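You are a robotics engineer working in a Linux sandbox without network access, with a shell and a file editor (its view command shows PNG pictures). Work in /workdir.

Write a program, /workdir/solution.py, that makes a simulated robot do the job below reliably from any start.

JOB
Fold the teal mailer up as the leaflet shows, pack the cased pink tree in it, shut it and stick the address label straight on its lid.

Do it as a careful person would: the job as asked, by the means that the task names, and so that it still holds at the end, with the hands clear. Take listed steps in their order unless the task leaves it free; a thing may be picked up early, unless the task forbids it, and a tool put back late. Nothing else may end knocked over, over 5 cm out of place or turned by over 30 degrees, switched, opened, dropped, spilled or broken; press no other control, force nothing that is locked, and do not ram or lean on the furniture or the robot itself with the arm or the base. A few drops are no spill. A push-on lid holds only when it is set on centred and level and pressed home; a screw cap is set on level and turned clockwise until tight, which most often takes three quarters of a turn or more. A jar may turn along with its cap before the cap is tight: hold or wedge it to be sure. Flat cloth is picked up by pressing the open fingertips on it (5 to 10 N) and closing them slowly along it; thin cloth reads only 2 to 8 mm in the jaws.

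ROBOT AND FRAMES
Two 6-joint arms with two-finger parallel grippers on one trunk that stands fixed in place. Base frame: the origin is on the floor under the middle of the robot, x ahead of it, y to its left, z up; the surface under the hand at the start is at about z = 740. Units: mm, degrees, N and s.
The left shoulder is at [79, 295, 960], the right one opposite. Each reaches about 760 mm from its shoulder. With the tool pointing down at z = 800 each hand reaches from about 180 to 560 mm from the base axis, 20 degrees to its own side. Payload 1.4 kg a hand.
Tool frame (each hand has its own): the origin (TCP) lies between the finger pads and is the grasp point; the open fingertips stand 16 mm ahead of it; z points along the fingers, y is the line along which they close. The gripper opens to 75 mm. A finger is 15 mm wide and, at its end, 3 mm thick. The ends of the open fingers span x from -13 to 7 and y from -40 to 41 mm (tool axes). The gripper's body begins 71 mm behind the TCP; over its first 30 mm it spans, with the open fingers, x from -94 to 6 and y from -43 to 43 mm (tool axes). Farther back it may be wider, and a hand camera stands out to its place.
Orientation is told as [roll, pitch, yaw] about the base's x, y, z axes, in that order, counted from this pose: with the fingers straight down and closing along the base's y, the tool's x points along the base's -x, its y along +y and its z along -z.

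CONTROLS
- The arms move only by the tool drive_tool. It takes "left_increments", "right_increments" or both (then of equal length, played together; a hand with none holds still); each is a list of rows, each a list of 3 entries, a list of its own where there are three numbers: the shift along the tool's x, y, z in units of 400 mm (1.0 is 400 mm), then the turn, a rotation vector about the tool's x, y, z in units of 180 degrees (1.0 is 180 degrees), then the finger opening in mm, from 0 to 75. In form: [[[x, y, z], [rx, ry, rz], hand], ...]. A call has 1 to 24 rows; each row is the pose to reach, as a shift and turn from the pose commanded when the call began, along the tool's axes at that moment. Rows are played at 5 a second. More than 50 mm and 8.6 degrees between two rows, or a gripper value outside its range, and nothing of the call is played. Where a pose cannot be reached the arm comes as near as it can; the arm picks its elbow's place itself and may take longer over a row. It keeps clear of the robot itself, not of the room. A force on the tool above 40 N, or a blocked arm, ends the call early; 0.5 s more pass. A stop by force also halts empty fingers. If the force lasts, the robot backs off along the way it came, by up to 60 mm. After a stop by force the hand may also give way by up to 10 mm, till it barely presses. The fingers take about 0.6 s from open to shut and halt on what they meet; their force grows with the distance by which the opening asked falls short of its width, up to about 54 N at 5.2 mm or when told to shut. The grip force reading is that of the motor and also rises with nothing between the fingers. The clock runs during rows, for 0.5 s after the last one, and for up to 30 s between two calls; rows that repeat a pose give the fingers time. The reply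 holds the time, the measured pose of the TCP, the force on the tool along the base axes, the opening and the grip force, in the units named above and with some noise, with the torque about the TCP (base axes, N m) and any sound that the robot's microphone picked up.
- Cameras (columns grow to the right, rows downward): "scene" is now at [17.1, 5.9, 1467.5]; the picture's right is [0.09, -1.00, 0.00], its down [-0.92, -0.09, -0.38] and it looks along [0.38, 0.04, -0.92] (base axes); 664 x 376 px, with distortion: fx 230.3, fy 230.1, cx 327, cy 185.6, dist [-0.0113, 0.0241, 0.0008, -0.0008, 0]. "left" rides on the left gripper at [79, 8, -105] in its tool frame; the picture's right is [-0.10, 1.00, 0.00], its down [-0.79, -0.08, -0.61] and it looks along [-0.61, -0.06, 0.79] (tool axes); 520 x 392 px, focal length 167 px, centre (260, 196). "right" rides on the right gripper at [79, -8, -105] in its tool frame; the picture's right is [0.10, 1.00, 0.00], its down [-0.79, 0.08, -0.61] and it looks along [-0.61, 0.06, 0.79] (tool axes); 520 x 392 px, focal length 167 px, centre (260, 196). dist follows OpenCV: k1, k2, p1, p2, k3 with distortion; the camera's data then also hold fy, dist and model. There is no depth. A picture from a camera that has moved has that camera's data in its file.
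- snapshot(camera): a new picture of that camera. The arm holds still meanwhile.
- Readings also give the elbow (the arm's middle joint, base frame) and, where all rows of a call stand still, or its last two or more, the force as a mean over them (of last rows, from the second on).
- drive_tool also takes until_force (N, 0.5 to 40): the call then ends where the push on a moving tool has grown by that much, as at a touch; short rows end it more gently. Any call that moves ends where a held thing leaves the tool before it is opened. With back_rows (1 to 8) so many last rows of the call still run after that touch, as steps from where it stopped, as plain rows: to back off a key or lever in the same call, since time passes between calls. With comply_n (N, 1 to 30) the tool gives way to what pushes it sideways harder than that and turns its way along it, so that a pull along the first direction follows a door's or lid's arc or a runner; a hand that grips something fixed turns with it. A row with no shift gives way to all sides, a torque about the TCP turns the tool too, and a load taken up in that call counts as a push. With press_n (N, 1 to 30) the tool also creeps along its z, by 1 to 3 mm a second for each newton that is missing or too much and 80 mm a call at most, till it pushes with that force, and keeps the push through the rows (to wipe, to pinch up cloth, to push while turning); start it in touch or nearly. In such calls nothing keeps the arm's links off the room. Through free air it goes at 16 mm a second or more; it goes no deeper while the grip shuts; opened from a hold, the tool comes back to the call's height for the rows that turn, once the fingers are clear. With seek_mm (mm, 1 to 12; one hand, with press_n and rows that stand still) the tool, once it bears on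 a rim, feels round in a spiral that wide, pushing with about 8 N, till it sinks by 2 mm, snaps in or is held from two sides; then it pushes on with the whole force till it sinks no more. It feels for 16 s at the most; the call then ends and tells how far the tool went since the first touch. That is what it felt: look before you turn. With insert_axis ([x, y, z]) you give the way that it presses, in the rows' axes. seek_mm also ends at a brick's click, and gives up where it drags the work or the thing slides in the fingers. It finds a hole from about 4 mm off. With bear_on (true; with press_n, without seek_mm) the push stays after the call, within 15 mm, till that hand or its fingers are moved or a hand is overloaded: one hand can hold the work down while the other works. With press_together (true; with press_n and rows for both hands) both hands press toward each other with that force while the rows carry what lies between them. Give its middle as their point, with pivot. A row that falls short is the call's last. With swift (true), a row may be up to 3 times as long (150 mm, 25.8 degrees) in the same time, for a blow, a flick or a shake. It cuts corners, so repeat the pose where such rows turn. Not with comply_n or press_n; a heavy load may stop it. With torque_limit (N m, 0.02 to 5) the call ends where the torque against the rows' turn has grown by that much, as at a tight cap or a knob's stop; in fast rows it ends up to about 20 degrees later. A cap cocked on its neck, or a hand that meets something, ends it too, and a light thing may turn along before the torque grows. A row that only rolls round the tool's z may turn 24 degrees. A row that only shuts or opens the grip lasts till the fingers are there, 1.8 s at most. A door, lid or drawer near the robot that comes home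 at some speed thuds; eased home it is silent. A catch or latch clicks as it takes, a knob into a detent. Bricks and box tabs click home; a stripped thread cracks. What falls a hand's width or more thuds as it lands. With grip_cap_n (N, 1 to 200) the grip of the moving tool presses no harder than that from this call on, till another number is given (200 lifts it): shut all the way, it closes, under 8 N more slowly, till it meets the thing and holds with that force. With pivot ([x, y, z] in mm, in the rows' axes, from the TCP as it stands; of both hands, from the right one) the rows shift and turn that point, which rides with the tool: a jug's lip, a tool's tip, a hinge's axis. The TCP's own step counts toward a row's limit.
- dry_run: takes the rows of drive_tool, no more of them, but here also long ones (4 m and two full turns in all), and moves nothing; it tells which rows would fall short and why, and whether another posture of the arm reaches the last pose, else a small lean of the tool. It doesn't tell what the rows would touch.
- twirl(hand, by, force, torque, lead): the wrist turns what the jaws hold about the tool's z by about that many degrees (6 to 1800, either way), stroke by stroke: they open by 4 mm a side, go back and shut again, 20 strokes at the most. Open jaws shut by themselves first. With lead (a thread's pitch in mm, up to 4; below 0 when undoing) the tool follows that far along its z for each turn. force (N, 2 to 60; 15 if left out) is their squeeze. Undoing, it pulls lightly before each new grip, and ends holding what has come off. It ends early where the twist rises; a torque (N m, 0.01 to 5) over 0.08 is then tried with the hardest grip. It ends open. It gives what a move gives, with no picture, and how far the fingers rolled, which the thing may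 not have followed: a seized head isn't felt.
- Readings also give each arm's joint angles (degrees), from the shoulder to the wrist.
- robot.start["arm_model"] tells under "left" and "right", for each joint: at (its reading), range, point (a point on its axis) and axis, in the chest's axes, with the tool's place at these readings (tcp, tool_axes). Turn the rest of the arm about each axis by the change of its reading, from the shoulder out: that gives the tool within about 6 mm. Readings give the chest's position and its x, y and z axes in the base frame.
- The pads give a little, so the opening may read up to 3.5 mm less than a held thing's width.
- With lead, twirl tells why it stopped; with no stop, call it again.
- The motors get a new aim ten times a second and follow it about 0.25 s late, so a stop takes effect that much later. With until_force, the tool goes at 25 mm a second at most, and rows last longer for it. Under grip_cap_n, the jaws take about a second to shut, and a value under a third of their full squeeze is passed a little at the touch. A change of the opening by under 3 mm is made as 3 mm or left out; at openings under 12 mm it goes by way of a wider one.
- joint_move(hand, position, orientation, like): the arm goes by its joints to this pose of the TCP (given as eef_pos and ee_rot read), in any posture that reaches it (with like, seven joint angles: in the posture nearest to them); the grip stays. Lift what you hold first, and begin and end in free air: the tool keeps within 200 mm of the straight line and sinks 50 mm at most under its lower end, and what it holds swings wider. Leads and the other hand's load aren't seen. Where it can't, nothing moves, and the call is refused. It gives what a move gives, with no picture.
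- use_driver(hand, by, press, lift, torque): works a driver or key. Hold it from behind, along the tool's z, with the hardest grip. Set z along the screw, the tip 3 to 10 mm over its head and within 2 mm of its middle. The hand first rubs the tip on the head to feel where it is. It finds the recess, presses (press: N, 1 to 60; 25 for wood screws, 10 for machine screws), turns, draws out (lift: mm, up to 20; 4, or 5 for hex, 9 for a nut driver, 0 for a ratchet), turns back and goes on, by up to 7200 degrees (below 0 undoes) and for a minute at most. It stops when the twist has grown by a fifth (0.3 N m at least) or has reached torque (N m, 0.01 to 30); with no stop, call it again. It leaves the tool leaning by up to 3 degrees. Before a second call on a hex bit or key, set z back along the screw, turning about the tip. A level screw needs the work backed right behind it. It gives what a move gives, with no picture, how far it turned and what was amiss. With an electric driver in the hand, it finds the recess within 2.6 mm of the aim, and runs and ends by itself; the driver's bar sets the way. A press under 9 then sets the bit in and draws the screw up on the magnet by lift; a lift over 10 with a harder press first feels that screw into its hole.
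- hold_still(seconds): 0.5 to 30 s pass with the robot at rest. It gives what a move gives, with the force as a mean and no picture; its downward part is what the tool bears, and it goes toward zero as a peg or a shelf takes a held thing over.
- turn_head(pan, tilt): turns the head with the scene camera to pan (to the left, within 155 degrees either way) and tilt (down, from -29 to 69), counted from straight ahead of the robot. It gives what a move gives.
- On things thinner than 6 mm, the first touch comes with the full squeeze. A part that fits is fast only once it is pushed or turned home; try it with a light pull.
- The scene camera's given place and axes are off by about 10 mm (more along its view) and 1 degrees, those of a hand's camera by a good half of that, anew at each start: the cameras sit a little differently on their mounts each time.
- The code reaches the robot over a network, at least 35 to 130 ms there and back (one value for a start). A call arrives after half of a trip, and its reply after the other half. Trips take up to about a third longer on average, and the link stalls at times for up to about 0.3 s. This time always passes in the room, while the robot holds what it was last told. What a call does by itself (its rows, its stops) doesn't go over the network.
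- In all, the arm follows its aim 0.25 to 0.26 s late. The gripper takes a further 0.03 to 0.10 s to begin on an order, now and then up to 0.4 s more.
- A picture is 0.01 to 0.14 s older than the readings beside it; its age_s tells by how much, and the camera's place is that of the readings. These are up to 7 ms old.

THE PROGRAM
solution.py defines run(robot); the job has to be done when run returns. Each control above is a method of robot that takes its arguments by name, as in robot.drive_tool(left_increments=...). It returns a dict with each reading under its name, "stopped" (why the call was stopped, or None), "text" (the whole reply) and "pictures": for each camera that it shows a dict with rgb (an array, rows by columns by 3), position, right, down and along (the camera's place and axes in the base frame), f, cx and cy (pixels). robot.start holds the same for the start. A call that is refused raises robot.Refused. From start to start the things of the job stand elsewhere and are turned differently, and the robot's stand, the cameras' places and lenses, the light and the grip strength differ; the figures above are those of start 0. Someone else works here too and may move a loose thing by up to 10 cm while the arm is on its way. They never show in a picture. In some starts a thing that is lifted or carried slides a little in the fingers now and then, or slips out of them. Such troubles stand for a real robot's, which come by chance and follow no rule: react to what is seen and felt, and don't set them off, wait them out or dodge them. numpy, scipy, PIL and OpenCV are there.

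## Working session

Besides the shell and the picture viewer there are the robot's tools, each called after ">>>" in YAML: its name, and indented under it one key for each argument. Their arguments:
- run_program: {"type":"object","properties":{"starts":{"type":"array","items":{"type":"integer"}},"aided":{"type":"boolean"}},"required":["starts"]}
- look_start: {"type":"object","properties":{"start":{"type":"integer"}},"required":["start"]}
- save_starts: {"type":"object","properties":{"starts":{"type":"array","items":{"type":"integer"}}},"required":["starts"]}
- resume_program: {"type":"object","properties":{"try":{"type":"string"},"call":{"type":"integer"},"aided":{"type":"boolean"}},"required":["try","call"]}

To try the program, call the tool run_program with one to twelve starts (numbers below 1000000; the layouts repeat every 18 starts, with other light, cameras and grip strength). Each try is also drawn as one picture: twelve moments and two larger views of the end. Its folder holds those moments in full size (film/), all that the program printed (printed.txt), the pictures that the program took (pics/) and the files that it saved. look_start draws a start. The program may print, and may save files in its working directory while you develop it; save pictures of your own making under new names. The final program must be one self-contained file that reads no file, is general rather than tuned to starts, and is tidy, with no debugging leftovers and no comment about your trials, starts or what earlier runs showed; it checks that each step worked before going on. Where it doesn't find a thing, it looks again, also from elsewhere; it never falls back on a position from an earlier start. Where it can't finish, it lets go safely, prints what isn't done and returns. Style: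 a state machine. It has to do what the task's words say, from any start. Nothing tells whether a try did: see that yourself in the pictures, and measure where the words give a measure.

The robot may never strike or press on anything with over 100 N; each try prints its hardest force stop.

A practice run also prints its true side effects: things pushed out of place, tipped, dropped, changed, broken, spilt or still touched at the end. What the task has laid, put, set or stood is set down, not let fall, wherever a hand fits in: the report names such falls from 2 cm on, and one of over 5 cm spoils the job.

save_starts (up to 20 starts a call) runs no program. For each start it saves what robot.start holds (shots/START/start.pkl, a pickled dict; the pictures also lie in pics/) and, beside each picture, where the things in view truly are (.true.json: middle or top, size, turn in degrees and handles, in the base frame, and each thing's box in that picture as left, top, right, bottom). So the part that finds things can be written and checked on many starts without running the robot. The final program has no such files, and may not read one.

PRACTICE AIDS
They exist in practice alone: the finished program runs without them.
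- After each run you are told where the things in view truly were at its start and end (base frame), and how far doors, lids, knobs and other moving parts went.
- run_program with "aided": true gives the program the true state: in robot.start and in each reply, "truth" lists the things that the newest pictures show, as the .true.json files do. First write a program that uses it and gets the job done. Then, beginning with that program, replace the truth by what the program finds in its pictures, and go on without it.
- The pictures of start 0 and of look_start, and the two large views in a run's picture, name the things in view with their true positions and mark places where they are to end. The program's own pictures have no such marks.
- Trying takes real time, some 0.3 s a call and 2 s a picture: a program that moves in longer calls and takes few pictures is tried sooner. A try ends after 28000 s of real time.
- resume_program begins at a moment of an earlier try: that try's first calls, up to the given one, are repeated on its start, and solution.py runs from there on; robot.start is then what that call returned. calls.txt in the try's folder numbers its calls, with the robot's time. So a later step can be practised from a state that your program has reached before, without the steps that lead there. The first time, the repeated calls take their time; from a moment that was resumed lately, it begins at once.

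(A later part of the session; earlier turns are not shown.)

```bash
cd /workdir/src; cat j_mover.py i_case.py k_label.py
```

```text
from itertools import chain, product
from h_hands import *

# ---------------------------------------------------------------------------
# Bringing the mailer to where the hands can work on it
# ---------------------------------------------------------------------------

SPACING = np.array([20.0, 20.0, 10.0])
LATTICE = (np.arange(240, 521, SPACING[0]), np.arange(-160, 321, SPACING[1]), np.arange(-180, 180, SPACING[2]))
SPOTS = grid(*LATTICE)
BOXES = on_table(*SPOTS.T)
EFFORT = np.array([1, 1, 2.5])   # mm of a fingertip's way for a mm or a degree of the mailer's
DRAG_POINTS = np.array([(0, 115, CARD), (0, -115, CARD), (-25, 0, CARD), (175, 50, CARD), (175, -50, CARD)])


def difference(spots, start):
    d = spots - start
    return vec(d[..., 0], d[..., 1], wrap(d[..., 2]))


def lattice_links():
    """Pairs of neighbouring spots."""
    index = np.arange(len(SPOTS)).reshape([len(axis) for axis in LATTICE])
    pairs = np.vstack([np.c_[index.ravel(), np.roll(index, step, (0, 1, 2)).ravel()]
                       for step in grid(*3 * [(-1, 0, 1)]).astype(int) if step.any()])
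    return pairs[(abs(difference(SPOTS[pairs[:, 0]], SPOTS[pairs[:, 1]])) <= SPACING).all(1)]


LINKS = lattice_links()


class Option:
    """One way to share a job out: a path for one hand, and makers of paths on which the other could hold the mailer."""

    def __init__(self, hand, side, path, folds, holds=()):
        self.hand, self.side, self.path, self.needs_hold = hand, side, path, bool(holds)
        self.mirror, self.folds, self.makers = SAME_SIDE[OTHER[hand]], folds, holds
        self.sweep = Sweep(path.folds[:, SAME_SIDE[side]][:, self.mirror])

    @cached_property
    def holds(self):
        return [hold for make in self.makers if (hold := make(self.folds[self.mirror], self.sweep))]

    def headroom(self, body, boxes):
        """How far the moving card stays from the plate and the things on the table."""
        points = carry(boxes @ MIRROR[OTHER[self.hand]], self.sweep.points[::-8, ::6].reshape(-1, 3))
        return np.minimum(beyond(PLATE, points), body.room.obstacles(points)).min(-1, initial=99) - 5

    def leeway(self, body, boxes):
        room, other = self.path.leeway(body, self.hand, self.side, boxes), OTHER[self.hand]
        for i in np.flatnonzero(room > 0):
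            room[i] = min(room[i], self.headroom(body, boxes[i]))
        held = np.full(len(boxes), 0.0 if self.needs_hold else 12.0)
        for hold in self.holds:
            short = held < np.minimum(room, 5)
            held[short] = np.maximum(held[short], hold.leeway(body, other, other, boxes[short]))
        return np.minimum(room, held)


class Mover(Hands):
    def overview(self):
        """A picture of the scene with both hands out of the way, and its camera's pose."""
        self.park_both()
        view = self.snapshot('scene')
        return view, self.camera('scene', view)

    def review(self, guesses=()):
        """Look at the mailer, and search the table if it is not where it should be."""
        view, camera = self.overview()
        views = {'scene': view, **{hand: self.snapshot(hand) for hand in SIDE}}
        if not self.look(guesses=guesses, views=views).good:
            found = find_mailer(view, camera, self.belief.folds, self.both_arms(), spot(self.belief.box), 60)
            self.belief.expect_box(found, 8, 4)
            if not self.look(guesses=guesses, views=views).good:
                raise Trouble('the mailer is not to be made out')

    def free_round(self, boxes, folds):
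        """How far the mailer at these poses is from other things, or from tipping off the table."""
        points = apply(folded(folds)[RIM_PANEL[::5]], RIM[::5])
        support = carry(boxes, grid((-25, 25), (-60, 60), [0]))[..., 0].min(-1) - self.room.edge
        parts = (carry(part, points) for part in np.array_split(boxes, 1 + len(boxes) // 1000))
        things = [np.minimum(self.room.obstacles(part), beyond(PLATE, part)).min(-1) for part in parts]
        return np.minimum(np.concatenate(things), support)

    def routes(self):
        """Room round the mailer at each spot, the cost of getting there, and the spot before."""
        free = self.free_round(BOXES, self.belief.folds)
        toll = 1 + 4 * np.exp(-np.maximum(free, -12) / 8) + 1e3 * (free < -8)
        near = norm(difference(SPOTS, spot(self.belief.box)) * EFFORT)
        first = np.flatnonzero(near < near.min() + 20)
        lengths = np.r_[norm(difference(*SPOTS[LINKS.T]) * EFFORT), near[first] + 1]
        sources, targets = np.r_[LINKS[:, 0], 0 * first + len(SPOTS)], np.r_[LINKS[:, 1], first]
        graph = csr_array((lengths * toll[targets], (sources, targets)), 2 * (len(SPOTS) + 1,))
        cost, before = csgraph.dijkstra(graph, indices=len(SPOTS), return_predecessors=True)
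        return free, cost[:-1], before

    def route(self, goal, before):
        """Poses from the present one to a spot, smoothed and evenly spaced."""
        steps = [goal]
        while before[steps[0]] < len(SPOTS):
            steps.insert(0, before[steps[0]])
        spots = np.vstack([spot(self.belief.box), SPOTS[steps]])
        spots[:, 2] = np.unwrap(spots[:, 2], period=360)
        spots[1:-1] = (spots[:-2] + 2 * spots[1:-1] + spots[2:]) / 4
        way = np.r_[0, np.cumsum(norm(np.diff(spots, axis=0) * EFFORT))]
        marks = np.linspace(0, way[-1], int(way[-1] / 35) + 2)
        return on_table(*[np.interp(marks, way, column) for column in spots.T])

    def drag_plans(self, boxes):
        """Plans for a fingertip of each hand on the flat card, well apart, or None."""
        folds, stages = self.belief.folds, np.array([blend(boxes[0], box, 1 / FOLLOWED) for box in (boxes[0], *boxes)])
        tips = carry(boxes, DRAG_POINTS)
        flat = (abs(DRAG_POINTS[:, 0]) < 59) | (self.belief.fold('back') < 4)
        usable = np.flatnonzero(flat & (tips[..., 0].min(0) > self.room.edge + 15))
        awkward = abs(tips[..., 0] - 400).max(0)
        pairs = [(a, b) for a in usable for b in usable if (tips[:, a, 1] - tips[:, b, 1]).min() > 50]
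        pairs.sort(key=lambda p: awkward[list(p)].sum() - 1.5 * norm(DRAG_POINTS[p[0]] - DRAG_POINTS[p[1]]))
        for pair in pairs[:4]:
            plans, others = [], NOBODY
            for hand, point in zip(SIDE, DRAG_POINTS[list(pair)]):
                path = hold_path(folds, [point], ('bottom', 'lid', 'left outer', 'right outer'), 7, 42, len(boxes))
                plans.append(Plan(self, hand, 'left', path, stages, others))
                if plans[-1].slack < 0:
                    break
                others = plans[-1].balls()
            else:
                return plans

    def steer_plan(self, boxes):
        plans = [Plan(self, hand, hand, handle_path(self.folds(hand), len(boxes)), np.concatenate([boxes[:1], boxes]),
                      self.balls(OTHER[hand])) for hand in SIDE]
        return min((plan for plan in plans if plan.slack >= 0), key=lambda plan: plan.cost, default=None)

    def advance(self, boxes):
        """Move the mailer along as much of a route as the hands can follow in one go; tells if that was all of it."""
        upright = self.belief.fold('front') > 60
        for count in range(min(len(boxes), 12 if upright else 5), 1, -1):
            plans = (self.steer_plan if upright else self.drag_plans)(boxes[:count])
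            if plans:
                (self.steer if upright else self.drag)(plans, boxes[1:count])
                return count == len(boxes)
        raise Trouble('no hand can move the mailer')

    def bring(self, goal):
        """Move the mailer to a spot of the lattice, or as near as a few goes bring it."""
        for _ in range(9):
            arrived = self.advance(self.route(goal, self.routes()[2]))
            self.review()
            if arrived and norm(difference(SPOTS[goal], spot(self.belief.box)) * EFFORT) < 18:
                return

    def cast(self, options, box, tolerance):
        """A plan for the working hand, with one for its holder where the option asks for it, or None.
        The holder makes way for the worker if it can, else the worker for the holder."""
        plans = [(Plan(self, option.hand, option.side, option.path, box,
                       NOBODY if option.needs_hold else self.balls(OTHER[option.hand])), option)
                 for option in options if option.headroom(self, box) >= tolerance]
        plans = sorted((pair for pair in plans if pair[0].slack >= tolerance), key=lambda pair: pair[0].cost)
        for worker_yields, (plan, option) in product((False, True), plans):
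            if not option.needs_hold:
                return plan
            hand, worker = OTHER[plan.hand], NOBODY if worker_yields else joined(plan.balls())
            for path in option.holds:
                holder = Plan(self, hand, hand, path, box, (len(path.gaps) - 1) * [NOBODY] + [worker])
                if holder.slack >= tolerance:
                    work = Plan(self, plan.hand, plan.side, plan.path, box, holder.balls()[-1]) if worker_yields else plan
                    if work.slack >= tolerance:
                        work.holder = holder
                        return work

    def ill_luck(self, spots):
        """How often the present job has failed at about these spots."""
        return sum(np.exp(-(norm(difference(spots, bad) * EFFORT) / 60) ** 2) for bad in self.mishaps)

    def best_spot(self, options, later):
        """A spot that suits these options, and as many of the jobs that follow as can share it."""
        free, cost, _ = self.routes()
        spots = np.flatnonzero((free > 8) & (cost < 5e3) & (abs(SPOTS[:, 2]) <= 60))
        rooms = [np.full(len(SPOTS), 99.0)]
        for job in chain([options], later):
            room = np.full(len(SPOTS), -99.0)
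            room[spots] = np.max([option.leeway(self, BOXES[spots]) for option in job], 0)
            spots = spots[room[spots] > 1]
            if not len(spots):
                break
            rooms.append(np.minimum(rooms[-1], room))
        merit = np.sum([np.where(room > 1, 6 + np.minimum(room, 12) / len(rooms), 0) for room in rooms[1:]], 0) - cost / 60
        merit -= 20 * self.ill_luck(SPOTS)
        merit[(rooms[1:] or [0 * cost])[0] <= 1] = -np.inf
        for tolerance in (0, -2):
            left = merit.copy()
            for _ in range(min(100, np.isfinite(merit).sum())):
                goal = left.argmax()
                if self.cast(options, BOXES[goal], tolerance):
                    return goal
                left -= 4 * np.exp(-(norm(difference(SPOTS, SPOTS[goal]) * EFFORT) / 45) ** 2)
                left[goal] = -np.inf
        raise Trouble('there is no place where the hands can do it')

    def arrange(self, options, later=()):
        """A plan for a job; the mailer is first moved if it does not lie well for any of the options,
        or if the job keeps failing where it lies."""
        if self.ill_luck(spot(self.belief.box)) > 1.5:
            self.bring(self.best_spot(options(), later))
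        for tolerance in (-0.5, -2, -2.5):
            plan = self.cast(options(), self.belief.box, tolerance)
            if plan:
                return plan
            self.bring(self.best_spot(options(), later))
        raise Trouble('the mailer does not come to lie where the hands can do it')
from j_mover import *

# ---------------------------------------------------------------------------
# Fetching things, and moving the tree's case
# ---------------------------------------------------------------------------

CASE_BALLS = np.c_[grid((-35, -12, 12, 35), (-10, 10), (18, 24)), np.full(16, 18)]
WORK_CENTRE, HANDY = np.array([380, 50]), np.array([450, 280])


class CaseHandler(Mover):
    def see(self, name, camera):
        view = self.snapshot(camera)
        return FINDERS[name](view, self.camera(camera, view))

    def see_case(self, hand, believed):
        """The case's pose, from a hand that is over it, or None."""
        view = self.snapshot(hand)
        near = spot(believed) + grid(*2 * [np.arange(-100, 101, 5)], np.arange(-30, 31, 6))
        return TREE_NEARBY.find(Tints(view), self.camera(hand, view), near, (5, 5, 6))

    def seek(self, name):
        """Find a thing with the scene camera, or else from above with the hands; tells if it was found."""
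        pose = FINDERS[name](*self.overview())
        for hand, s in SIDE.items():
            for x, y in ((520, 300), (480, 120), (380, 400)):
                if pose is None:
                    with suppress(Trouble):
                        self.travel(hand, posed((x, s * y, 930), pitch=-25), 75)
                        pose = self.see(name, hand)
            self.park(hand)
        setattr(self.room, name, pose)
        return pose is not None

    def errand(self, name, make):
        """The best plan to fetch a thing along the path that `make` gives for its pose, or None."""
        box = self.belief.box
        with self.room.without(name, 3 * len(self.mishaps)) as pose:
            path = make(self.belief.folds, inv(box) @ pose)
            return self.cast([Option(hand, 'left', path, self.belief.folds) for hand in SIDE], box, -2)

    def deliveries(self, name, make, count, folds):
        """Options for the end of an errand, by those ways on which its first `count` stages can be done."""
        box, options = self.belief.box, []
        with self.room.without(name, 3 * len(self.mishaps)) as pose:
            path = make(folds, inv(box) @ pose)
            for hand in SIDE:
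                taking, leaving = path.part(slice(count)), path.part(slice(count, None))
                leaving.slack[:, Plan(self, hand, 'left', taking, box, NOBODY).slacks < -1] = -99
                options.append(Option(hand, 'left', leaving, folds))
        return options

    def case_plan(self, target):
        return self.errand('tree', lambda folds, origin: case_path(folds, origin, inv(self.belief.box) @ target))

    def remoteness(self, places):
        """How far the case at these poses is from where the work is done."""
        return norm(carry(places, outline(54, 30, 20, 5))[..., :2] - WORK_CENTRE).min(-1)

    def lay_bys(self):
        """Free places for the case that are easy to get at, those farthest from the work first."""
        places = on_table(*grid(np.arange(self.room.edge + 45, 660, 15), np.arange(100, 420, 15), np.arange(0, 180, 15)).T)
        rim = carry(places, np.vstack([outline(54, 30, 20, 5), outline(22, 48, 20, 3)]))
        card = card_distance(self.belief.box @ folded(self.belief.folds), rim).min(0)
        with self.room.without('tree'):
            free = np.minimum(self.room.obstacles(rim), card - 10).min(1)
            overhead = self.room.obstacles(apply(places, (0, 0, 190)))
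        order = np.argsort(-np.minimum(self.remoteness(places), 380) - np.minimum(free, 40))
        order = order[(free[order] > 12) & (overhead[order] > 100) & (rim[order, :, 0].min(1) > self.room.edge + 12)]
        holds = places[order, None] @ posed((0, 0, 25), *choices((0, 180), (-30, 0, 30)), at=PAD)
        return places[order[joint_margin(self.belief.joints('left', holds)).max(1) > 8]]

    def set_aside(self, places):
        """Move the case to one of the first of these places, if a hand can."""
        for place in places[:200:5]:
            if self.case_plan(place):
                self.move_case(place)
                self.review()
                return

    def move_case(self, target):
        """Pick the case up where it is seen to lie, and set it down at a pose."""
        for _ in range(4):
            plan, believed = self.case_plan(target), self.room.tree
            if plan is None:
                raise Trouble('no hand can move the case')
            hand, arm = plan.hand, self.arms[plan.hand]
            self.park(OTHER[hand])
            self.travel(hand, plan.poses[0], 75)
            self.settle(hand, within=3)
            seen = self.see_case(hand, believed)
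            if seen is not None and norm(spot(inv(believed) @ seen)) < 20:
                self.room.tree = seen
                break
            self.shunned.append(plan.local[1])
            if not self.seek('tree'):
                raise Trouble('the case is gone')
        else:
            raise Trouble('the case is not where it was')
        grasp, put = self.room.tree @ inv(believed) @ plan.poses[1], plan.poses[2]
        self.go(hand, [grasp @ shift(0, 0, -45), grasp], pace=12, rest=1)
        self.grip(hand, 0, rest=6, grip_cap_n=18)
        if not 35 < arm.opening < 66:
            raise Trouble('the fingers have missed the case')
        self.room.tree, arm.held = None, np.c_[carry(inv(put) @ target, CASE_BALLS[:, :3]), CASE_BALLS[:, 3]]
        try:
            self.go(hand, shift(0, 0, 20) @ grasp, pace=10)
            self.set_down(hand, put)
        except Trouble:
            if arm.opening > 35:
                self.set_down(hand, grasp)
            raise
        finally:
            arm.held = arm.held[:0]
        self.room.tree = target

    def set_down(self, hand, pose):
        self.travel(hand, shift(0, 0, 20) @ pose)
        self.settle(hand, shift(0, 0, 8) @ pose)
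        self.go(hand, pose, force=pressing(2), pace=5, rest=1)
        self.go(hand, self.tool(hand))
        self.grip(hand, 63, rest=3, grip_cap_n=200)
        self.go(hand, shift(0, 0, 75) @ pose)
from i_case import *

# ---------------------------------------------------------------------------
# The address label
# ---------------------------------------------------------------------------

STUCK = shift(2, -15, WALL)   # the label on the lid, where the leaflet draws it
NIP = -27.0                   # the fingertips hold the label up to here, from its middle
FREE = LABEL[0] / 2 - NIP
DROOP = 5


def label_path(folds, feeder):
    """The fingers nip the end that overhangs the feeder, one above and one below. On the lid the free end
    touches first; the hand swings down round it, and then draws its lower finger out."""
    flip, pitch, slant, slope = choices((1, -1), (-30, -15, 0, 15, 30), (25, 33, 41, 50, 58), (28, 36, 45))

    def nip(x, z, tilt, above=0):
        return posed(vec(x, 0, z), 90 * flip, pitch, -flip * (90 - tilt)) @ shift(0, flip * above, 0)

    def swing(angle, height=0):
        return STUCK @ nip(NIP + FREE * (1 - cosd(angle)), FREE * sind(angle) + height, slope)

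    origin, steep = feeder @ shift(0, 0, LABEL_HEIGHT), slope + DROOP
    return Path([(origin @ nip(NIP - back, z, slant), gap, folds) for back, z, gap in ((40, 6, 26), (0, 0, 26), (25, 75, 0))]
                + [(pose, 0, folds) for pose in (swing(steep, 45), swing(steep, 5), swing(steep),
                                                 swing(steep * 2 / 3), swing(steep / 3), swing(4))]
                + [(STUCK @ nip(NIP - back, z, slope, 6), 12, folds) for back, z in ((0, 5), (28, 4), (45, 25))],
                ('lid', 'front', 'tuck'), bias=slant / 15 + slope / 15 + abs(pitch) / 30)


def dab_path(folds):
    """Two fingertips press the label down, bit by bit from its far end."""
    yaw, pitch = choices((0, 180), np.arange(-45, 46, 9))
    return Path([(STUCK @ posed((x, 0, z), yaw, pitch), 28, folds) for x in np.linspace(35, -35, 6) for z in (12, 0)],
                ['lid'], bias=abs(pitch) / 15, press=7)


class Labeller(CaseHandler):
    def see_label(self):
        """Look at the feeder from above; gives the pose of the label on it, or None."""
        hand = HAND[np.sign(self.room.feeder[1, 3])]
        views = self.room.feeder @ posed((-10, 0, 135), *choices(range(-90, 91, 15), (-20, 0, 20)))
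        self.travel(hand, views[joint_margin(self.belief.joints(hand, views)).argmax()], 75)
        view = self.snapshot(hand)
        near = spot(self.room.feeder) + grid(*2 * [np.arange(-40, 41, 8)], np.arange(-20, 21, 10))
        tints, camera = Tints(view), self.camera(hand, view)
        found = FEEDER.find(tints, camera, near)
        return None if found is None else LABEL_ON_FEEDER.find(tints, camera, spot(found)[None], (4, 4, 4))

    def take_label(self, plan):
        hand = plan.hand
        self.travel(hand, plan.poses[0], plan.path.gaps[0])
        self.settle(hand)
        self.follow(plan, 1, 2, pace=6, rest=1)
        self.grip(hand, 0, rest=4, grip_cap_n=20)
        self.follow(plan, 2, 3, sliding=True, pace=5)

    def lay_label(self, plan):
        hand, other = plan.hand, OTHER[plan.hand]
        self.travel(hand, plan.poses[3])
        self.look(hand)
        self.settle(hand, plan.poses[4])
        self.follow(plan, 5, 9, pace=4, rest=1)
        path = hold_path(self.belief.folds, apply(STUCK, grid((10, 22), [0], [0])), ['lid'], press=6)
        pin = Plan(self, other, 'left', path, self.belief.box, joined(plan.balls()[8:]))
        if pin.slack > -2:
            self.hold(pin)
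        self.follow(plan, 9, 10, sliding=True, rest=2, grip_cap_n=200)
        for i in (10, 11):
            self.follow(plan, i, i + 1, sliding=True, pace=4, rest=1)
        if pin.slack > -2:
            self.leave(pin)

    def dab(self, plan):
        self.approach(plan)
        for up, down in zip(plan.poses[::2], plan.poses[1::2]):
            self.go(plan.hand, [up, down, down], force=np.outer((0, 0, 1), pressing(plan.path.press)), pace=8, rest=2)
            self.go(plan.hand, [down, up], pace=8)
        self.withdraw(plan.hand)
```

>>> run_program:
  starts: [21,25,34,27]
  aided: true

```text
start 21: the program ran to its end; ended at 1752 s after 963 calls; force stops 0; side effects: none; picture: runs/107_start21/film.png
truly, at the start (base frame, mm): teal mailer middle [270.0, 54.0, 741.0], turned -103.0 degrees; cased pink tree middle [506.0, 261.0, 760.0], turned -71.0 degrees; teal mailer inside top [274.0, 53.0, 743.0], turned -103.0 degrees; address label middle [443.0, -250.0, 815.0], turned -97.0 degrees; orange carnelian tree middle [271.0, 485.0, 772.0], turned -90.0 degrees; teal mailer right back ear middle [330.0, -73.0, 741.0], turned to 0.0 degrees (shut 90.0, open 0.0); yellow citrine tree middle [306.0, 425.0, 772.0], turned -90.0 degrees; purple amethyst tree middle [351.0, 485.0, 772.0], turned -90.0 degrees; teal mailer right wall top middle [237.0, -92.0, 741.0], turned to 0.0 degrees (shut 90.0, open 0.0); teal mailer right outer wall middle [244.0, -60.0, 741.0], turned to -0.0 degrees (shut 90.0, open 0.0); teal mailer right inner wall middle [230.0, -123.0, 741.0], turned to 0.0 degrees (shut 90.0, open 0.0); teal mailer right lid wing middle [420.0, -80.0, 741.0], turned to 0.0 degrees (shut 90.0, open 0.0); stepped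 side middle [383.0, 551.0, 850.0], turned -90.0 degrees; blue sodalite tree middle [386.0, 425.0, 772.0], turned -90.0 degrees; teal mailer back wall middle [356.0, 35.0, 741.0], turned to -0.0 degrees (shut 90.0, open 0.0); stepped side middle [383.0, 599.0, 850.0], turned -90.0 degrees
truly, at the end (base frame, mm): teal mailer middle [420.0, 188.0, 741.0], turned -79.0 degrees; cased pink tree middle [616.0, 414.0, 760.0], turned 76.0 degrees; teal mailer inside top [424.0, 189.0, 743.0], turned -79.0 degrees; address label middle [443.0, -250.0, 815.0], turned -97.0 degrees; yellow citrine tree middle [306.0, 425.0, 772.0], turned -90.0 degrees; orange carnelian tree middle [271.0, 485.0, 772.0], turned -90.0 degrees; purple amethyst tree middle [351.0, 485.0, 772.0], turned -90.0 degrees; blue sodalite tree middle [386.0, 425.0, 772.0], turned -90.0 degrees; teal mailer left lid wing middle [470.0, 297.0, 858.0], turned to 6.4 degrees (shut 90.0, open 0.0); stepped side middle [383.0, 551.0, 850.0], turned -90.0 degrees; green aventurine tree middle [436.0, 485.0, 772.0], turned -90.0 degrees; teal mailer left wall top middle [404.0, 272.0, 800.0], turned to 78.8 degrees (shut 90.0, open 0.0); stepped side middle [383.0, 599.0, 850.0], turned -90.0 degrees; red garnet tree middle [471.0, 425.0, 772.0], turned -90.0 degrees; teal mailer tuck flap middle [499.0, 203.0, 938.0], turned to 0.0 degrees (shut 90.0, open 0.0); teal mailer left outer wall middle [403.0, 275.0, 771.0], turned to 89.6 degrees (shut 90.0, open 0.0)
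truly, parts that move: teal mailer right back ear turns from 90 (shut) to 0 (open) degrees: 0 at the start, 0 to 133.3 on the way, 81.7 at the end; teal mailer right wall top turns from 90 (shut) to 0 (open) degrees: 0 at the start, 0 to 103.5 on the way, 61.1 at the end; teal mailer right outer wall turns from 90 (shut) to 0 (open) degrees: -0 at the start, -0.1 to 90.4 on the way, 50.9 at the end; teal mailer right inner wall turns from 90 (shut) to 0 (open) degrees: 0 at the start, 0 to 49.1 on the way, 21.3 at the end; teal mailer right lid wing turns from 90 (shut) to 0 (open) degrees: 0 at the start, 0 to 0.2 on the way, 0.1 at the end; teal mailer back wall turns from 90 (shut) to 0 (open) degrees: -0 at the start, -0 to 88.4 on the way, 83.6 at the end; teal mailer right front ear turns from 90 (shut) to 0 (open) degrees: -0 at the start, -2.3 to 132.7 on the way, 86.4 at the end; teal mailer lid turns from 90 (shut) to 0 (open) degrees: -0 at the start, -1.2 to 7.9 on the way, 0 at the end
ont 26 -1 at [358. 218.  19.] 65s
566-625 [16] crease the top of the right side: True | lid 0/-4 Lbear 90/89 Louter 90/90 Linner 100/100 Rfear ?/81 Rbear ?/73 Router ?/27 Rtop ?/67 Rinner ?/7 | box 348 217 19 est 354 215 19 275s 455M
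  use rr 9 [[0, -40, 42], [0, -40, 0]] hold front 26 6 at [354. 215.  19.] 0s
625-655 [17] close the right side: TROUBLE | front 89/89 back 84/87 Rfear 89/93 Rbear 88/68 Router 84/24 Rtop 86/67 Rinner 19/1 | box 347 220 20 est 352 214 20 98s 455M
close the right side: the side is jammed
  use rr 9 [[0, -30, 42], [0, -30, 0]] hold front 26 3 at [349. 215.  19.] 0s
664-695 [17] close the right side: TROUBLE | Rfear 89/84 Rbear 88/74 Router 81/46 Rinner 19/17 | box 344 221 21 est 348 215 19 109s 455M
close the right side: the side is jammed
  spot [380. 100.  10.] 8s
  advance 722 5 True [380. 100.  10.] 54s
  use rr 3 [[0, -20, 42], [0, -20, 0]] hold front 26 4 at [381. 102.   9.] 71s
706-752 [17] close the right side: TROUBLE | Lwing ?/4 Rbear 90/79 Router 90/47 Rtop 77/67 | box 378 106 10 est 381 101 9 165s 455M
close the right side: the side is jammed
  use rr 7 [[0, -40, 42], [0, -40, 0]] hold front 26 4 at [374. 101.   9.] 0s
763-792 [17] close the right side: TROUBLE | Rfear 88/96 Rbear 86/78 Router 67/52 Rinner 31/14 | box 371 110 12 est 373 102 10 121s 455M
close the right side: the side is jammed
  spot [380. -20. -10.] 7s
  advance 819 6 True [380. -20. -10.] 57s
  use rr 8 [[0, -20, 42], [0, -20, 0]] hold front 26 2 at [384. -18. -10.] 78s
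803-853 [17] close the right side: TROUBLE | Rbear 90/76 Router 90/51 Rtop 73/67 Rinner 24/19 | box 383 -11 -9 est 383 -20 -10 192s 455M
close the right side: the side is jammed
  use rr 6 [[0, -20, 42], [0, -20, 0]] hold front 26 4 at [389. -10. -10.] 0s
864-893 [17] close the right side: TROUBLE | Rfear 90/99 Rbear 90/70 | box 391 -2 -8 est 391 -11 -10 100s 455M
close the right side: the side is jammed
  spot [420. 180.  10.] 8s
   fit 907 left 0.59 140
  advance 921 7 True [420. 180.  10.] 54s
  use rr 11 [[0, -40, 42], [0, -40, 0]] hold front 26 3 at [424. 179.  10.] 70s
904-952 [17] close the right side: TROUBLE | Lwing ?/8 Rfear 87/87 Rbear 87/80 Router 63/52 Rtop 80/67 Rinner 31/14 | box 423 188 11 est 426 182 10 156s 455M
close the right side: the side is jammed
Not done: close the right side; press the right side home; pack the tree; bend the tuck flap; bend the left wing; bend the right wing; line the mailer up; shut the lid; lay the label on the lid; press the label down

start 25: the program ran to its end; ended at 1967 s after 1141 calls; force stops 0; side effects: none; picture: runs/107_start25/film.png
truly, at the start (base frame, mm): teal mailer middle [450.0, 137.0, 741.0], turned 168.0 degrees; cased pink tree middle [419.0, 338.0, 760.0], turned 178.0 degrees; teal mailer inside top [450.0, 133.0, 743.0], turned 168.0 degrees; address label middle [310.0, -298.0, 815.0], turned -86.0 degrees; teal mailer right lid wing middle [318.0, -15.0, 741.0], turned to 0.0 degrees (shut 90.0, open 0.0); teal mailer tuck flap middle [397.0, -115.0, 741.0], turned to -0.0 degrees (shut 90.0, open 0.0); teal mailer lid middle [414.0, -34.0, 741.0], turned to -0.0 degrees (shut 90.0, open 0.0); teal mailer right front ear middle [360.0, 245.0, 741.0], turned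 to -0.0 degrees (shut 90.0, open 0.0); blue sodalite tree middle [386.0, 425.0, 772.0], turned -90.0 degrees; yellow citrine tree middle [306.0, 425.0, 772.0], turned -90.0 degrees; teal mailer right back ear middle [324.0, 75.0, 741.0], turned to 0.0 degrees (shut 90.0, open 0.0); teal mailer right outer wall middle [335.0, 161.0, 741.0], turned to -0.0 degrees (shut 90.0, open 0.0); teal mailer right wall top middle [304.0, 168.0, 741.0], turned to 0.0 degrees (shut 90.0, open 0.0); red garnet tree middle [471.0, 425.0, 772.0], turned -90.0 degrees; teal mailer front wall middle [469.0, 223.0, 741.0], turned to 0.0 degrees (shut 90.0, open 0.0); teal mailer back wall middle [432.0, 51.0, 741.0], turned to -0.0 degrees (shut 90.0, open 0.0)
truly, at the end (base frame, mm): address label middle [310.0, -298.0, 815.0], turned -86.0 degrees; yellow citrine tree middle [306.0, 425.0, 772.0], turned -90.0 degrees; blue sodalite tree middle [386.0, 425.0, 772.0], turned -90.0 degrees; purple amethyst tree middle [351.0, 485.0, 772.0], turned -90.0 degrees; orange carnelian tree middle [271.0, 485.0, 772.0], turned -90.0 degrees; stepped side middle [383.0, 551.0, 850.0], turned -90.0 degrees; green aventurine tree middle [436.0, 485.0, 772.0], turned -90.0 degrees; label feeder middle [350.0, -295.0, 777.0], turned -86.0 degrees; red garnet tree middle [471.0, 425.0, 772.0], turned -90.0 degrees; stepped side middle [383.0, 599.0, 850.0], turned -90.0 degrees; slotted block middle [384.0, 575.0, 750.0], turned -90.0 degrees; teal mailer left wall top middle [474.0, 94.0, 800.0], turned to 80.2 degrees (shut 90.0, open 0.0); teal mailer front wall middle [374.0, 68.0, 770.0], turned to 90.8 degrees (shut 90.0, open 0.0); teal mailer left outer wall middle [476.0, 97.0, 771.0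], turned to 89.6 degrees (shut 90.0, open 0.0); teal mailer left inner wall middle [471.0, 91.0, 772.0], turned to 99.0 degrees (shut 90.0, open 0.0); teal mailer tuck flap middle [378.0, 65.0, 769.0], turned to 82.0 degrees (shut 90.0, open 0.0)
truly, parts that move: teal mailer right lid wing turns from 90 (shut) to 0 (open) degrees: 0 at the start, 0 to 150.6 on the way, 89 at the end; teal mailer tuck flap turns from 90 (shut) to 0 (open) degrees: -0 at the start, -0 to 118.8 on the way, 82 at the end; teal mailer lid turns from 90 (shut) to 0 (open) degrees: -0 at the start, -6.6 to 97 on the way, 96.9 at the end; teal mailer right front ear turns from 90 (shut) to 0 (open) degrees: -0 at the start, -2.9 to 145.3 on the way, 89.5 at the end; teal mailer right back ear turns from 90 (shut) to 0 (open) degrees: 0 at the start, 0 to 136.3 on the way, 89.5 at the end; teal mailer right outer wall turns from 90 (shut) to 0 (open) degrees: -0 at the start, -0.1 to 90.5 on the way, 89.6 at the end; teal mailer right wall top turns from 90 (shut) to 0 (open) degrees: 0 at the start, 0 to 104 on the way, 80.4 at the end; teal mailer front wall turns from 90 (shut) to 0 (open) degrees: 0 at the start, 0 to 136.8 on the way, 90.8 at the end
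 the mailer up: True | lid ?/-9 Lfear 90/90 Rwing 86/87 | box 417 30 -42 est 422 41 -40 44s 465M
  use rr 17 [[90, -40, 32], [90, -40, -3]] at [422.  41. -40.] 0s
  STOP 1053 stopped in row 2 (right hand): the held thing left the tool; the commanded pose is now the measured one
1043-1071 [24] shut the lid: True | back ?/91 lid ?/91 tuck 82/89 | box 418 30 -41 est 425 41 -39 62s 465M
  !! 1077 right hand out of reach, approached as far as the arm can: row 5 (row 5: the arm would meet the robot's body; short by 8.0 mm and 8.0 degrees)
1071-1077 [25] lay the label on the lid: TROUBLE | Rbear 90/90 Router 90/89 | est 425 41 -39 6s 465M
lay the label on the lid: a move ended early: out of reach
  !! 1087 right hand out of reach, approached as far as the arm can: row 5 (row 5: the arm would meet the robot's body; short by 8.0 mm and 8.0 degrees)
1081-1087 [25] lay the label on the lid: TROUBLE |  | est 425 41 -39 7s 465M
lay the label on the lid: a move ended early: out of reach
  !! 1097 right hand out of reach, approached as far as the arm can: row 5 (row 5: the arm would meet the robot's body; short by 9.0 mm and 9.0 degrees)
1091-1097 [25] lay the label on the lid: TROUBLE | lid 97/91 | est 424 42 -38 7s 465M
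lay the label on the lid: a move ended early: out of reach
  !! 1107 right hand out of reach, approached as far as the arm can: row 5 (row 5: the arm would meet the robot's body; short by 8.0 mm and 8.0 degrees)
1101-1107 [25] lay the label on the lid: TROUBLE |  | est 424 42 -39 7s 465M
lay the label on the lid: a move ended early: out of reach
  !! 1117 right hand out of reach, approached as far as the arm can: row 5 (row 5: the arm would meet the robot's body; short by 9.0 mm and 9.0 degrees)
1111-1117 [25] lay the label on the lid: TROUBLE |  | est 424 41 -39 7s 465M
lay the label on the lid: a move ended early: out of reach
  !! 1127 right hand out of reach, approached as far as the arm can: row 5 (row 5: the arm would meet the robot's body; short by 10.0 mm and 9.0 degrees)
1121-1127 [25] lay the label on the lid: TROUBLE |  | est 424 41 -39 7s 465M
lay the label on the lid: a move ended early: out of reach
  !! 1137 right hand out of reach, approached as far as the arm can: row 5 (row 5: the arm would meet the robot's body; short by 9.0 mm and 9.0 degrees)
1131-1137 [25] lay the label on the lid: TROUBLE |  | est 424 41 -39 7s 465M
lay the label on the lid: a move ended early: out of reach
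Not done: lay the label on the lid; press the label down

start 34: the program ran to its end; ended at 2344 s after 1359 calls; force stops 0; side effects: none; picture: runs/107_start34/film.png
truly, at the start (base frame, mm): teal mailer middle [423.0, -4.0, 741.0], turned 34.0 degrees; cased pink tree middle [251.0, 308.0, 760.0], turned -95.0 degrees; teal mailer inside top [421.0, 0.0, 743.0], turned 34.0 degrees; address label middle [489.0, -280.0, 815.0], turned -86.0 degrees; teal mailer lid middle [325.0, 140.0, 741.0], turned to -0.0 degrees (shut 90.0, open 0.0); teal mailer left inner wall middle [273.0, -106.0, 741.0], turned to 0.0 degrees (shut 90.0, open 0.0); teal mailer left wall top middle [299.0, -88.0, 741.0], turned to 0.0 degrees (shut 90.0, open 0.0); teal mailer left outer wall middle [326.0, -70.0, 741.0], turned to -0.0 degrees (shut 90.0, open 0.0); teal mailer left front ear middle [380.0, -138.0, 741.0], turned to -0.0 degrees (shut 90.0, open 0.0); teal mailer tuck flap middle [278.0, 209.0, 741.0], turned to -0.0 degrees (shut 90.0, open 0.0); teal mailer left lid wing middle [243.0, 86.0, 741.0], turned to 0.0 degrees (shut 90.0, open 0.0); teal mailer back wall middle [373.0, 69.0, 741.0], turned to -0.0 degrees (shut 90.0, open 0.0); teal mailer right lid wing middle [405.0, 197.0, 741.0], turned to 0.0 degrees (shut 90.0, open 0.0); teal mailer left back ear middle [282.0, 5.0, 741.0], turned to 0.0 degrees (shut 90.0, open 0.0); teal mailer right back ear middle [466.0, 130.0, 741.0], turned to 0.0 degrees (shut 90.0, open 0.0); teal mailer front wall middle [472.0, -76.0, 741.0], turned to 0.0 degrees (shut 90.0, open 0.0)
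truly, at the end (base frame, mm): teal mailer middle [374.0, 104.0, 741.0], turned -84.0 degrees; cased pink tree middle [623.0, 377.0, 760.0], turned 149.0 degrees; teal mailer inside top [378.0, 104.0, 743.0], turned -84.0 degrees; address label middle [489.0, -280.0, 815.0], turned -86.0 degrees; blue sodalite tree middle [336.0, 425.0, 772.0], turned -90.0 degrees; stepped side middle [333.0, 551.0, 850.0], turned -90.0 degrees; yellow citrine tree middle [256.0, 425.0, 772.0], turned -90.0 degrees; purple amethyst tree middle [301.0, 485.0, 772.0], turned -90.0 degrees; green aventurine tree middle [386.0, 485.0, 772.0], turned -90.0 degrees; red garnet tree middle [421.0, 425.0, 772.0], turned -90.0 degrees; orange carnelian tree middle [221.0, 485.0, 772.0], turned -90.0 degrees; stepped side middle [333.0, 599.0, 850.0], turned -90.0 degrees; teal mailer left lid wing middle [428.0, 208.0, 858.0], turned to 0.4 degrees (shut 90.0, open 0.0); slotted block middle [333.0, 575.0, 750.0], turned -90.0 degrees; teal mailer left wall top middle [365.0, 188.0, 800.0], turned to 86.8 degrees (shut 90.0, open 0.0); teal mailer left outer wall middle [364.0, 192.0, 771.0], turned to 89.6 degrees (shut 90.0, open 0.0)
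truly, parts that move: teal mailer lid turns from 90 (shut) to 0 (open) degrees: -0 at the start, -1.2 to 8.7 on the way, -0.2 at the end; teal mailer left inner wall turns from 90 (shut) to 0 (open) degrees: 0 at the start, 0 to 113 on the way, 93.6 at the end; teal mailer left wall top turns from 90 (shut) to 0 (open) degrees: 0 at the start, -0.1 to 103.2 on the way, 86.8 at the end; teal mailer left outer wall turns from 90 (shut) to 0 (open) degrees: -0 at the start, -0.1 to 90.5 on the way, 89.6 at the end; teal mailer left front ear turns from 90 (shut) to 0 (open) degrees: -0 at the start, -3.1 to 136.5 on the way, 89.5 at the end; teal mailer tuck flap turns from 90 (shut) to 0 (open) degrees: -0 at the start, -0 to -0 on the way, 0 at the end; teal mailer left lid wing turns from 90 (shut) to 0 (open) degrees: 0 at the start, 0 to 0.6 on the way, 0.4 at the end; teal mailer back wall turns from 90 (shut) to 0 (open) degrees: -0 at the start, -0.1 to 88.6 on the way, 87.1 at the end
15] press the left side home: False | back ?/90 lid ?/-4 Lfear ?/91 Lbear ?/88 Louter ?/93 Ltop 87/80 Linner ?/99 | box 450 43 -9 est 454 49 -8 35s 477M
  use ll 18 [[0, -40, -42], [0, -40, 0]] hold front 26 6 at [454.  49.  -8.] 0s
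887-950 [14] close the left side: True | front ?/89 | box 441 53 -7 est 445 59 -6 295s 477M
  use ll 10 [[90, 4, 0], [90, 4, 0]] at [445.  59.  -6.] 0s
950-968 [15] press the left side home: False | Lfear ?/97 Lbear ?/83 | box 441 53 -7 est 445 59 -6 34s 477M
  use ll 18 [[0, -40, -42], [0, -40, 0]] hold front 26 6 at [445.  59.  -6.] 0s
968-1029 [14] close the left side: True | Louter ?/89 | box 429 62 -4 est 434 68 -4 282s 477M
  use ll 10 [[90, 4, 0], [90, 4, 0]] at [434.  68.  -4.] 0s
1029-1047 [15] press the left side home: False | Louter ?/94 | box 429 61 -4 est 434 67 -4 27s 477M
  use ll 18 [[0, -40, -42], [0, -40, 0]] hold front 26 6 at [434.  67.  -4.] 0s
1047-1109 [14] close the left side: True | Louter ?/90 Rfear ?/77 | box 419 68 -3 est 424 76 -2 283s 477M
  use ll 10 [[90, 4, 0], [90, 4, 0]] at [424.  76.  -2.] 0s
1109-1126 [15] press the left side home: False | Louter ?/95 | box 419 68 -3 est 423 74 -2 32s 477M
  use ll 11 [[0, -30, -42], [0, -30, 0]] hold front 26 6 at [423.  74.  -2.] 0s
1126-1187 [14] close the left side: True | Lfear 90/89 Lbear ?/89 Louter 90/89 | box 405 80 0 est 409 86 1 270s 477M
  use ll 26 [[-90, -4, 20], [-90, -4, 20]] at [409.  86.   1.] 0s
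1187-1202 [15] press the left side home: False |  | box 405 80 0 est 409 86 1 23s 477M
  use ll 15 [[0, -30, -42], [0, -30, 0]] hold front 26 6 at [409.  86.   1.] 0s
1202-1263 [14] close the left side: True |  | box 391 91 3 est 395 96 3 207s 477M
  use ll 26 [[-90, -4, 20], [-90, -4, 20]] at [395.  96.   3.] 0s
1263-1280 [15] press the left side home: False | Linner ?/102 Rinner ?/23 | box 391 91 3 est 395 96 3 20s 477M
  use ll 2 [[0, -30, -42], [0, -30, 0]] hold front 26 6 at [395.  96.   3.] 0s
1280-1341 [14] close the left side: True | Lfear ?/83 Ltop 84/80 Linner ?/107 | box 374 104 6 est 377 109 7 235s 477M
  use ll 26 [[-90, -4, 20], [-90, -4, 20]] at [377. 109.   7.] 0s
1341-1359 [15] press the left side home: False | Lbear ?/80 | box 374 104 6 est 377 109 7 35s 477M
Not done: press the left side home; crease the top of the right side; close the right side; press the right side home; pack the tree; bend the tuck flap; bend the left wing; bend the right wing; line the mailer up; shut the lid; lay the label on the lid; press the label down

start 27: the program ran to its end; ended at 2269 s after 1259 calls; force stops 0; side effects: none; picture: runs/107_start27/film.png
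truly, at the start (base frame, mm): teal mailer middle [308.0, -2.0, 741.0], turned -71.0 degrees; cased pink tree middle [478.0, 314.0, 760.0], turned 134.0 degrees; teal mailer inside top [311.0, -1.0, 743.0], turned -71.0 degrees; address label middle [460.0, -307.0, 815.0], turned -102.0 degrees; teal mailer left outer wall middle [269.0, 109.0, 741.0], turned to -0.0 degrees (shut 90.0, open 0.0); teal mailer left back ear middle [353.0, 131.0, 741.0], turned to 0.0 degrees (shut 90.0, open 0.0); teal mailer left wall top middle [259.0, 140.0, 741.0], turned to 0.0 degrees (shut 90.0, open 0.0); teal mailer left inner wall middle [248.0, 170.0, 741.0], turned to 0.0 degrees (shut 90.0, open 0.0); teal mailer back wall middle [391.0, 27.0, 741.0], turned to -0.0 degrees (shut 90.0, open 0.0); teal mailer left front ear middle [189.0, 75.0, 741.0], turned to -0.0 degrees (shut 90.0, open 0.0); teal mailer left lid wing middle [442.0, 148.0, 741.0], turned to 0.0 degrees (shut 90.0, open 0.0); teal mailer front wall middle [225.0, -31.0, 741.0], turned to 0.0 degrees (shut 90.0, open 0.0); teal mailer lid middle [472.0, 55.0, 741.0], turned to -0.0 degrees (shut 90.0, open 0.0); teal mailer right back ear middle [426.0, -79.0, 741.0], turned to 0.0 degrees (shut 90.0, open 0.0); teal mailer right outer wall middle [346.0, -113.0, 741.0], turned to -0.0 degrees (shut 90.0, open 0.0); teal mailer tuck flap middle [551.0, 82.0, 741.0], turned to -0.0 degrees (shut 90.0, open 0.0)
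truly, at the end (base frame, mm): address label middle [408.0, -109.0, 799.0], turned -59.0 degrees; yellow citrine tree middle [306.0, 425.0, 772.0], turned -90.0 degrees; orange carnelian tree middle [271.0, 485.0, 772.0], turned -90.0 degrees; purple amethyst tree middle [351.0, 485.0, 772.0], turned -90.0 degrees; blue sodalite tree middle [386.0, 425.0, 772.0], turned -90.0 degrees; stepped side middle [383.0, 551.0, 850.0], turned -90.0 degrees; green aventurine tree middle [436.0, 485.0, 772.0], turned -90.0 degrees; stepped side middle [383.0, 599.0, 850.0], turned -90.0 degrees; red garnet tree middle [471.0, 425.0, 772.0], turned -90.0 degrees; slotted block middle [384.0, 575.0, 750.0], turned -90.0 degrees; label feeder middle [499.0, -315.0, 777.0], turned -102.0 degrees; teal mailer right wall top middle [444.0, -169.0, 800.0], turned to 80.0 degrees (shut 90.0, open 0.0); teal mailer right outer wall middle [446.0, -172.0, 771.0], turned to 89.6 degrees (shut 90.0, open 0.0); teal mailer right inner wall middle [442.0, -165.0, 772.0], turned to 99.2 degrees (shut 90.0, open 0.0); teal mailer front wall middle [349.0, -126.0, 770.0], turned to 89.4 degrees (shut 90.0, open 0.0); teal mailer tuck flap middle [353.0, -124.0, 769.0], turned to 85.0 degrees (shut 90.0, open 0.0)
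truly, parts that move: teal mailer left outer wall turns from 90 (shut) to 0 (open) degrees: -0 at the start, -0.2 to 90.4 on the way, 89.6 at the end; teal mailer left back ear turns from 90 (shut) to 0 (open) degrees: 0 at the start, -0.4 to 133.6 on the way, 89.5 at the end; teal mailer left wall top turns from 90 (shut) to 0 (open) degrees: 0 at the start, 0 to 103.1 on the way, 80 at the end; teal mailer left inner wall turns from 90 (shut) to 0 (open) degrees: 0 at the start, -0.3 to 112.1 on the way, 99.2 at the end; teal mailer back wall turns from 90 (shut) to 0 (open) degrees: -0 at the start, -0 to 88.1 on the way, 88.1 at the end; teal mailer left front ear turns from 90 (shut) to 0 (open) degrees: -0 at the start, -2.5 to 140.5 on the way, 89.5 at the end; teal mailer left lid wing turns from 90 (shut) to 0 (open) degrees: 0 at the start, 0 to 155.2 on the way, 89 at the end; teal mailer front wall turns from 90 (shut) to 0 (open) degrees: 0 at the start, 0 to 136.5 on the way, 89.4 at the end

close the right side: the side is jammed
  use rr 11 [[0, -30, 42], [0, -30, 0]] hold front 26 1 at [456. 145.  29.] 0s
845-873 [17] close the right side: TROUBLE | Lbear 90/89 Rbear 89/72 Router 89/45 Rtop 86/67 Rinner 19/7 Rwing 4/3 | box 445 148 30 est 454 144 29 102s 473M
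close the right side: the side is jammed
  spot [400. 100. -10.] 9s
  advance 900 5 True [400. 100. -10.] 56s
  use rr 16 [[0, -20, 42], [0, -20, 0]] hold front 26 2 at [401.  97. -10.] 78s
884-930 [17] close the right side: TROUBLE | Rfear 90/95 Router 90/53 | box 396 104 -9 est 404 100 -10 174s 473M
close the right side: the side is jammed
  use rr 14 [[0, -20, 42], [0, -20, 0]] hold front 26 0 at [406. 105. -11.] 0s
  !! 978 heard: click, click
941-990 [17] close the right side: True | Rfear ?/90 Rbear ?/90 Router ?/89 Rtop ?/80 Rinner ?/100 | box 397 102 -11 est 405 98 -12 180s 473M
990-990 [18] press the right side home: True |  | box 397 102 -11 est 405 98 -12 0s 473M
  spot [ 340. -100.   20.] 7s
  advance 1007 8 True [ 340. -100.   20.] 41s
  use ll 4 [[-90, -20, 0], [-90, -20, 0]] at [342. -97.  21.] 57s
  case to [342. -97. 111.] [337.0, -94.0, 763.0]
990-1034 [19] pack the tree: True | tuck ?/0 Rtop 80/80 | box 337 -94 22 est 342 -97 20 108s 473M
  use rr 0 [[30, -20, 10], [30, -20, 10]] hold lid 34 5 at [342. -97.  20.] 3s
1034-1072 [20] bend the tuck flap: True | tuck ?/70 | box 330 -97 21 est 335 -100 20 129s 473M
  use ll 2 [[15, 20, -60], [15, -20, -60]] hold tuck 30 6 at [ 335. -100.   20.] 2s
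   fit 1110 scene left right 0.58 730
1072-1110 [21] bend the left wing: True | Lwing ?/87 | box 342 -94 20 est 346 -99 19 121s 473M
  use rr 0 [[-75, 40, 20], [-105, 40, 20]] hold tuck 30 5 at [346. -99.  19.] 2s
   fit 1113 left 0.42 98
   fit 1147 scene left right 0.57 731
1110-1147 [22] bend the right wing: True | Rwing 89/87 | box 342 -94 19 est 347 -96 18 112s 473M
  spot [ 400. -100.   30.] 6s
   fit 1150 left 0.51 137
  advance 1164 3 True [ 400. -100.   30.] 40s
1147-1168 [23] line the mailer up: True |  | box 397 -97 31 est 402 -101 30 54s 473M
  use ll 13 [[-90, -40, -24], [-90, -40, 2]] at [ 402. -101.   30.] 0s
   fit 1171 left 0.53 112
1168-1198 [24] shut the lid: True | back ?/90 lid ?/91 tuck 85/89 Rinner 99/100 | box 399 -96 31 est 404 -101 30 70s 473M
1198-1233 [25] lay the label on the lid: True |  | box 400 -96 31 est 404 -101 30 88s 473M
1233-1259 [26] press the label down: True |  | est 405 -100 30 34s 473M
The mailer is folded, packed, shut and labelled.
```

```bash
cd /workdir; cat dev/rs.py; python3 dev/rs.py 107_start21 107_start27 | cut -c1-260
```

```text
"compact run summary"
import sys,re,glob
for d in sys.argv[1:]:
    print('==',d)
    for l in open(f'/workdir/runs/{d}/printed.txt'):
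        l=re.sub(r'\s+',' ',l.strip())
        if 'held thing left' in l or l.startswith(('advance','use','!!')) and 'reach' not in l and 'thud' not in l: continue
        m=re.match(r'(\d+)-(\d+) \[(\d+)\] (.*?): (\w+) \|(.*?)\|',l)
        if m: print(f'[{m[3]}]{m[1]}'+('' if m[5]=='True' else f' {m[5]}')+(m[6].rstrip() if m[5]!='True' or m[3] in('5','6','7','8','9','10','11','12') else ''),end='; ')
        else: print(l[:110],end='; ')
    print()
== 107_start21
[0]0; [1]16; case to [620. 415. 75.] [616.0, 414.0, 760.0]; [2]47; [3]65; spot [340. 40. 10.] 17s; [4]95; [5]151 False front ?/21; [5]189 front ?/41 Linner 24/20; [6]226 front ?/81; [7]244 back ?/15 Linner 24/25 Rinner ?/20; [8]282 back ?/60 Lwing 7/7; [9]319 
== 107_start27
[0]0; [1]16; case to [620. 415. 0.] [605.0, 418.0, 760.0]; [2]47; spot [340. -40. -10.] 14s; [3]65 False; [3]118; [4]148 False; [4]176; !! 222 right hand out of reach, approached as far as the arm can: row 3 (row 3: the arm would meet the robot's; [5]205 TROUB
```

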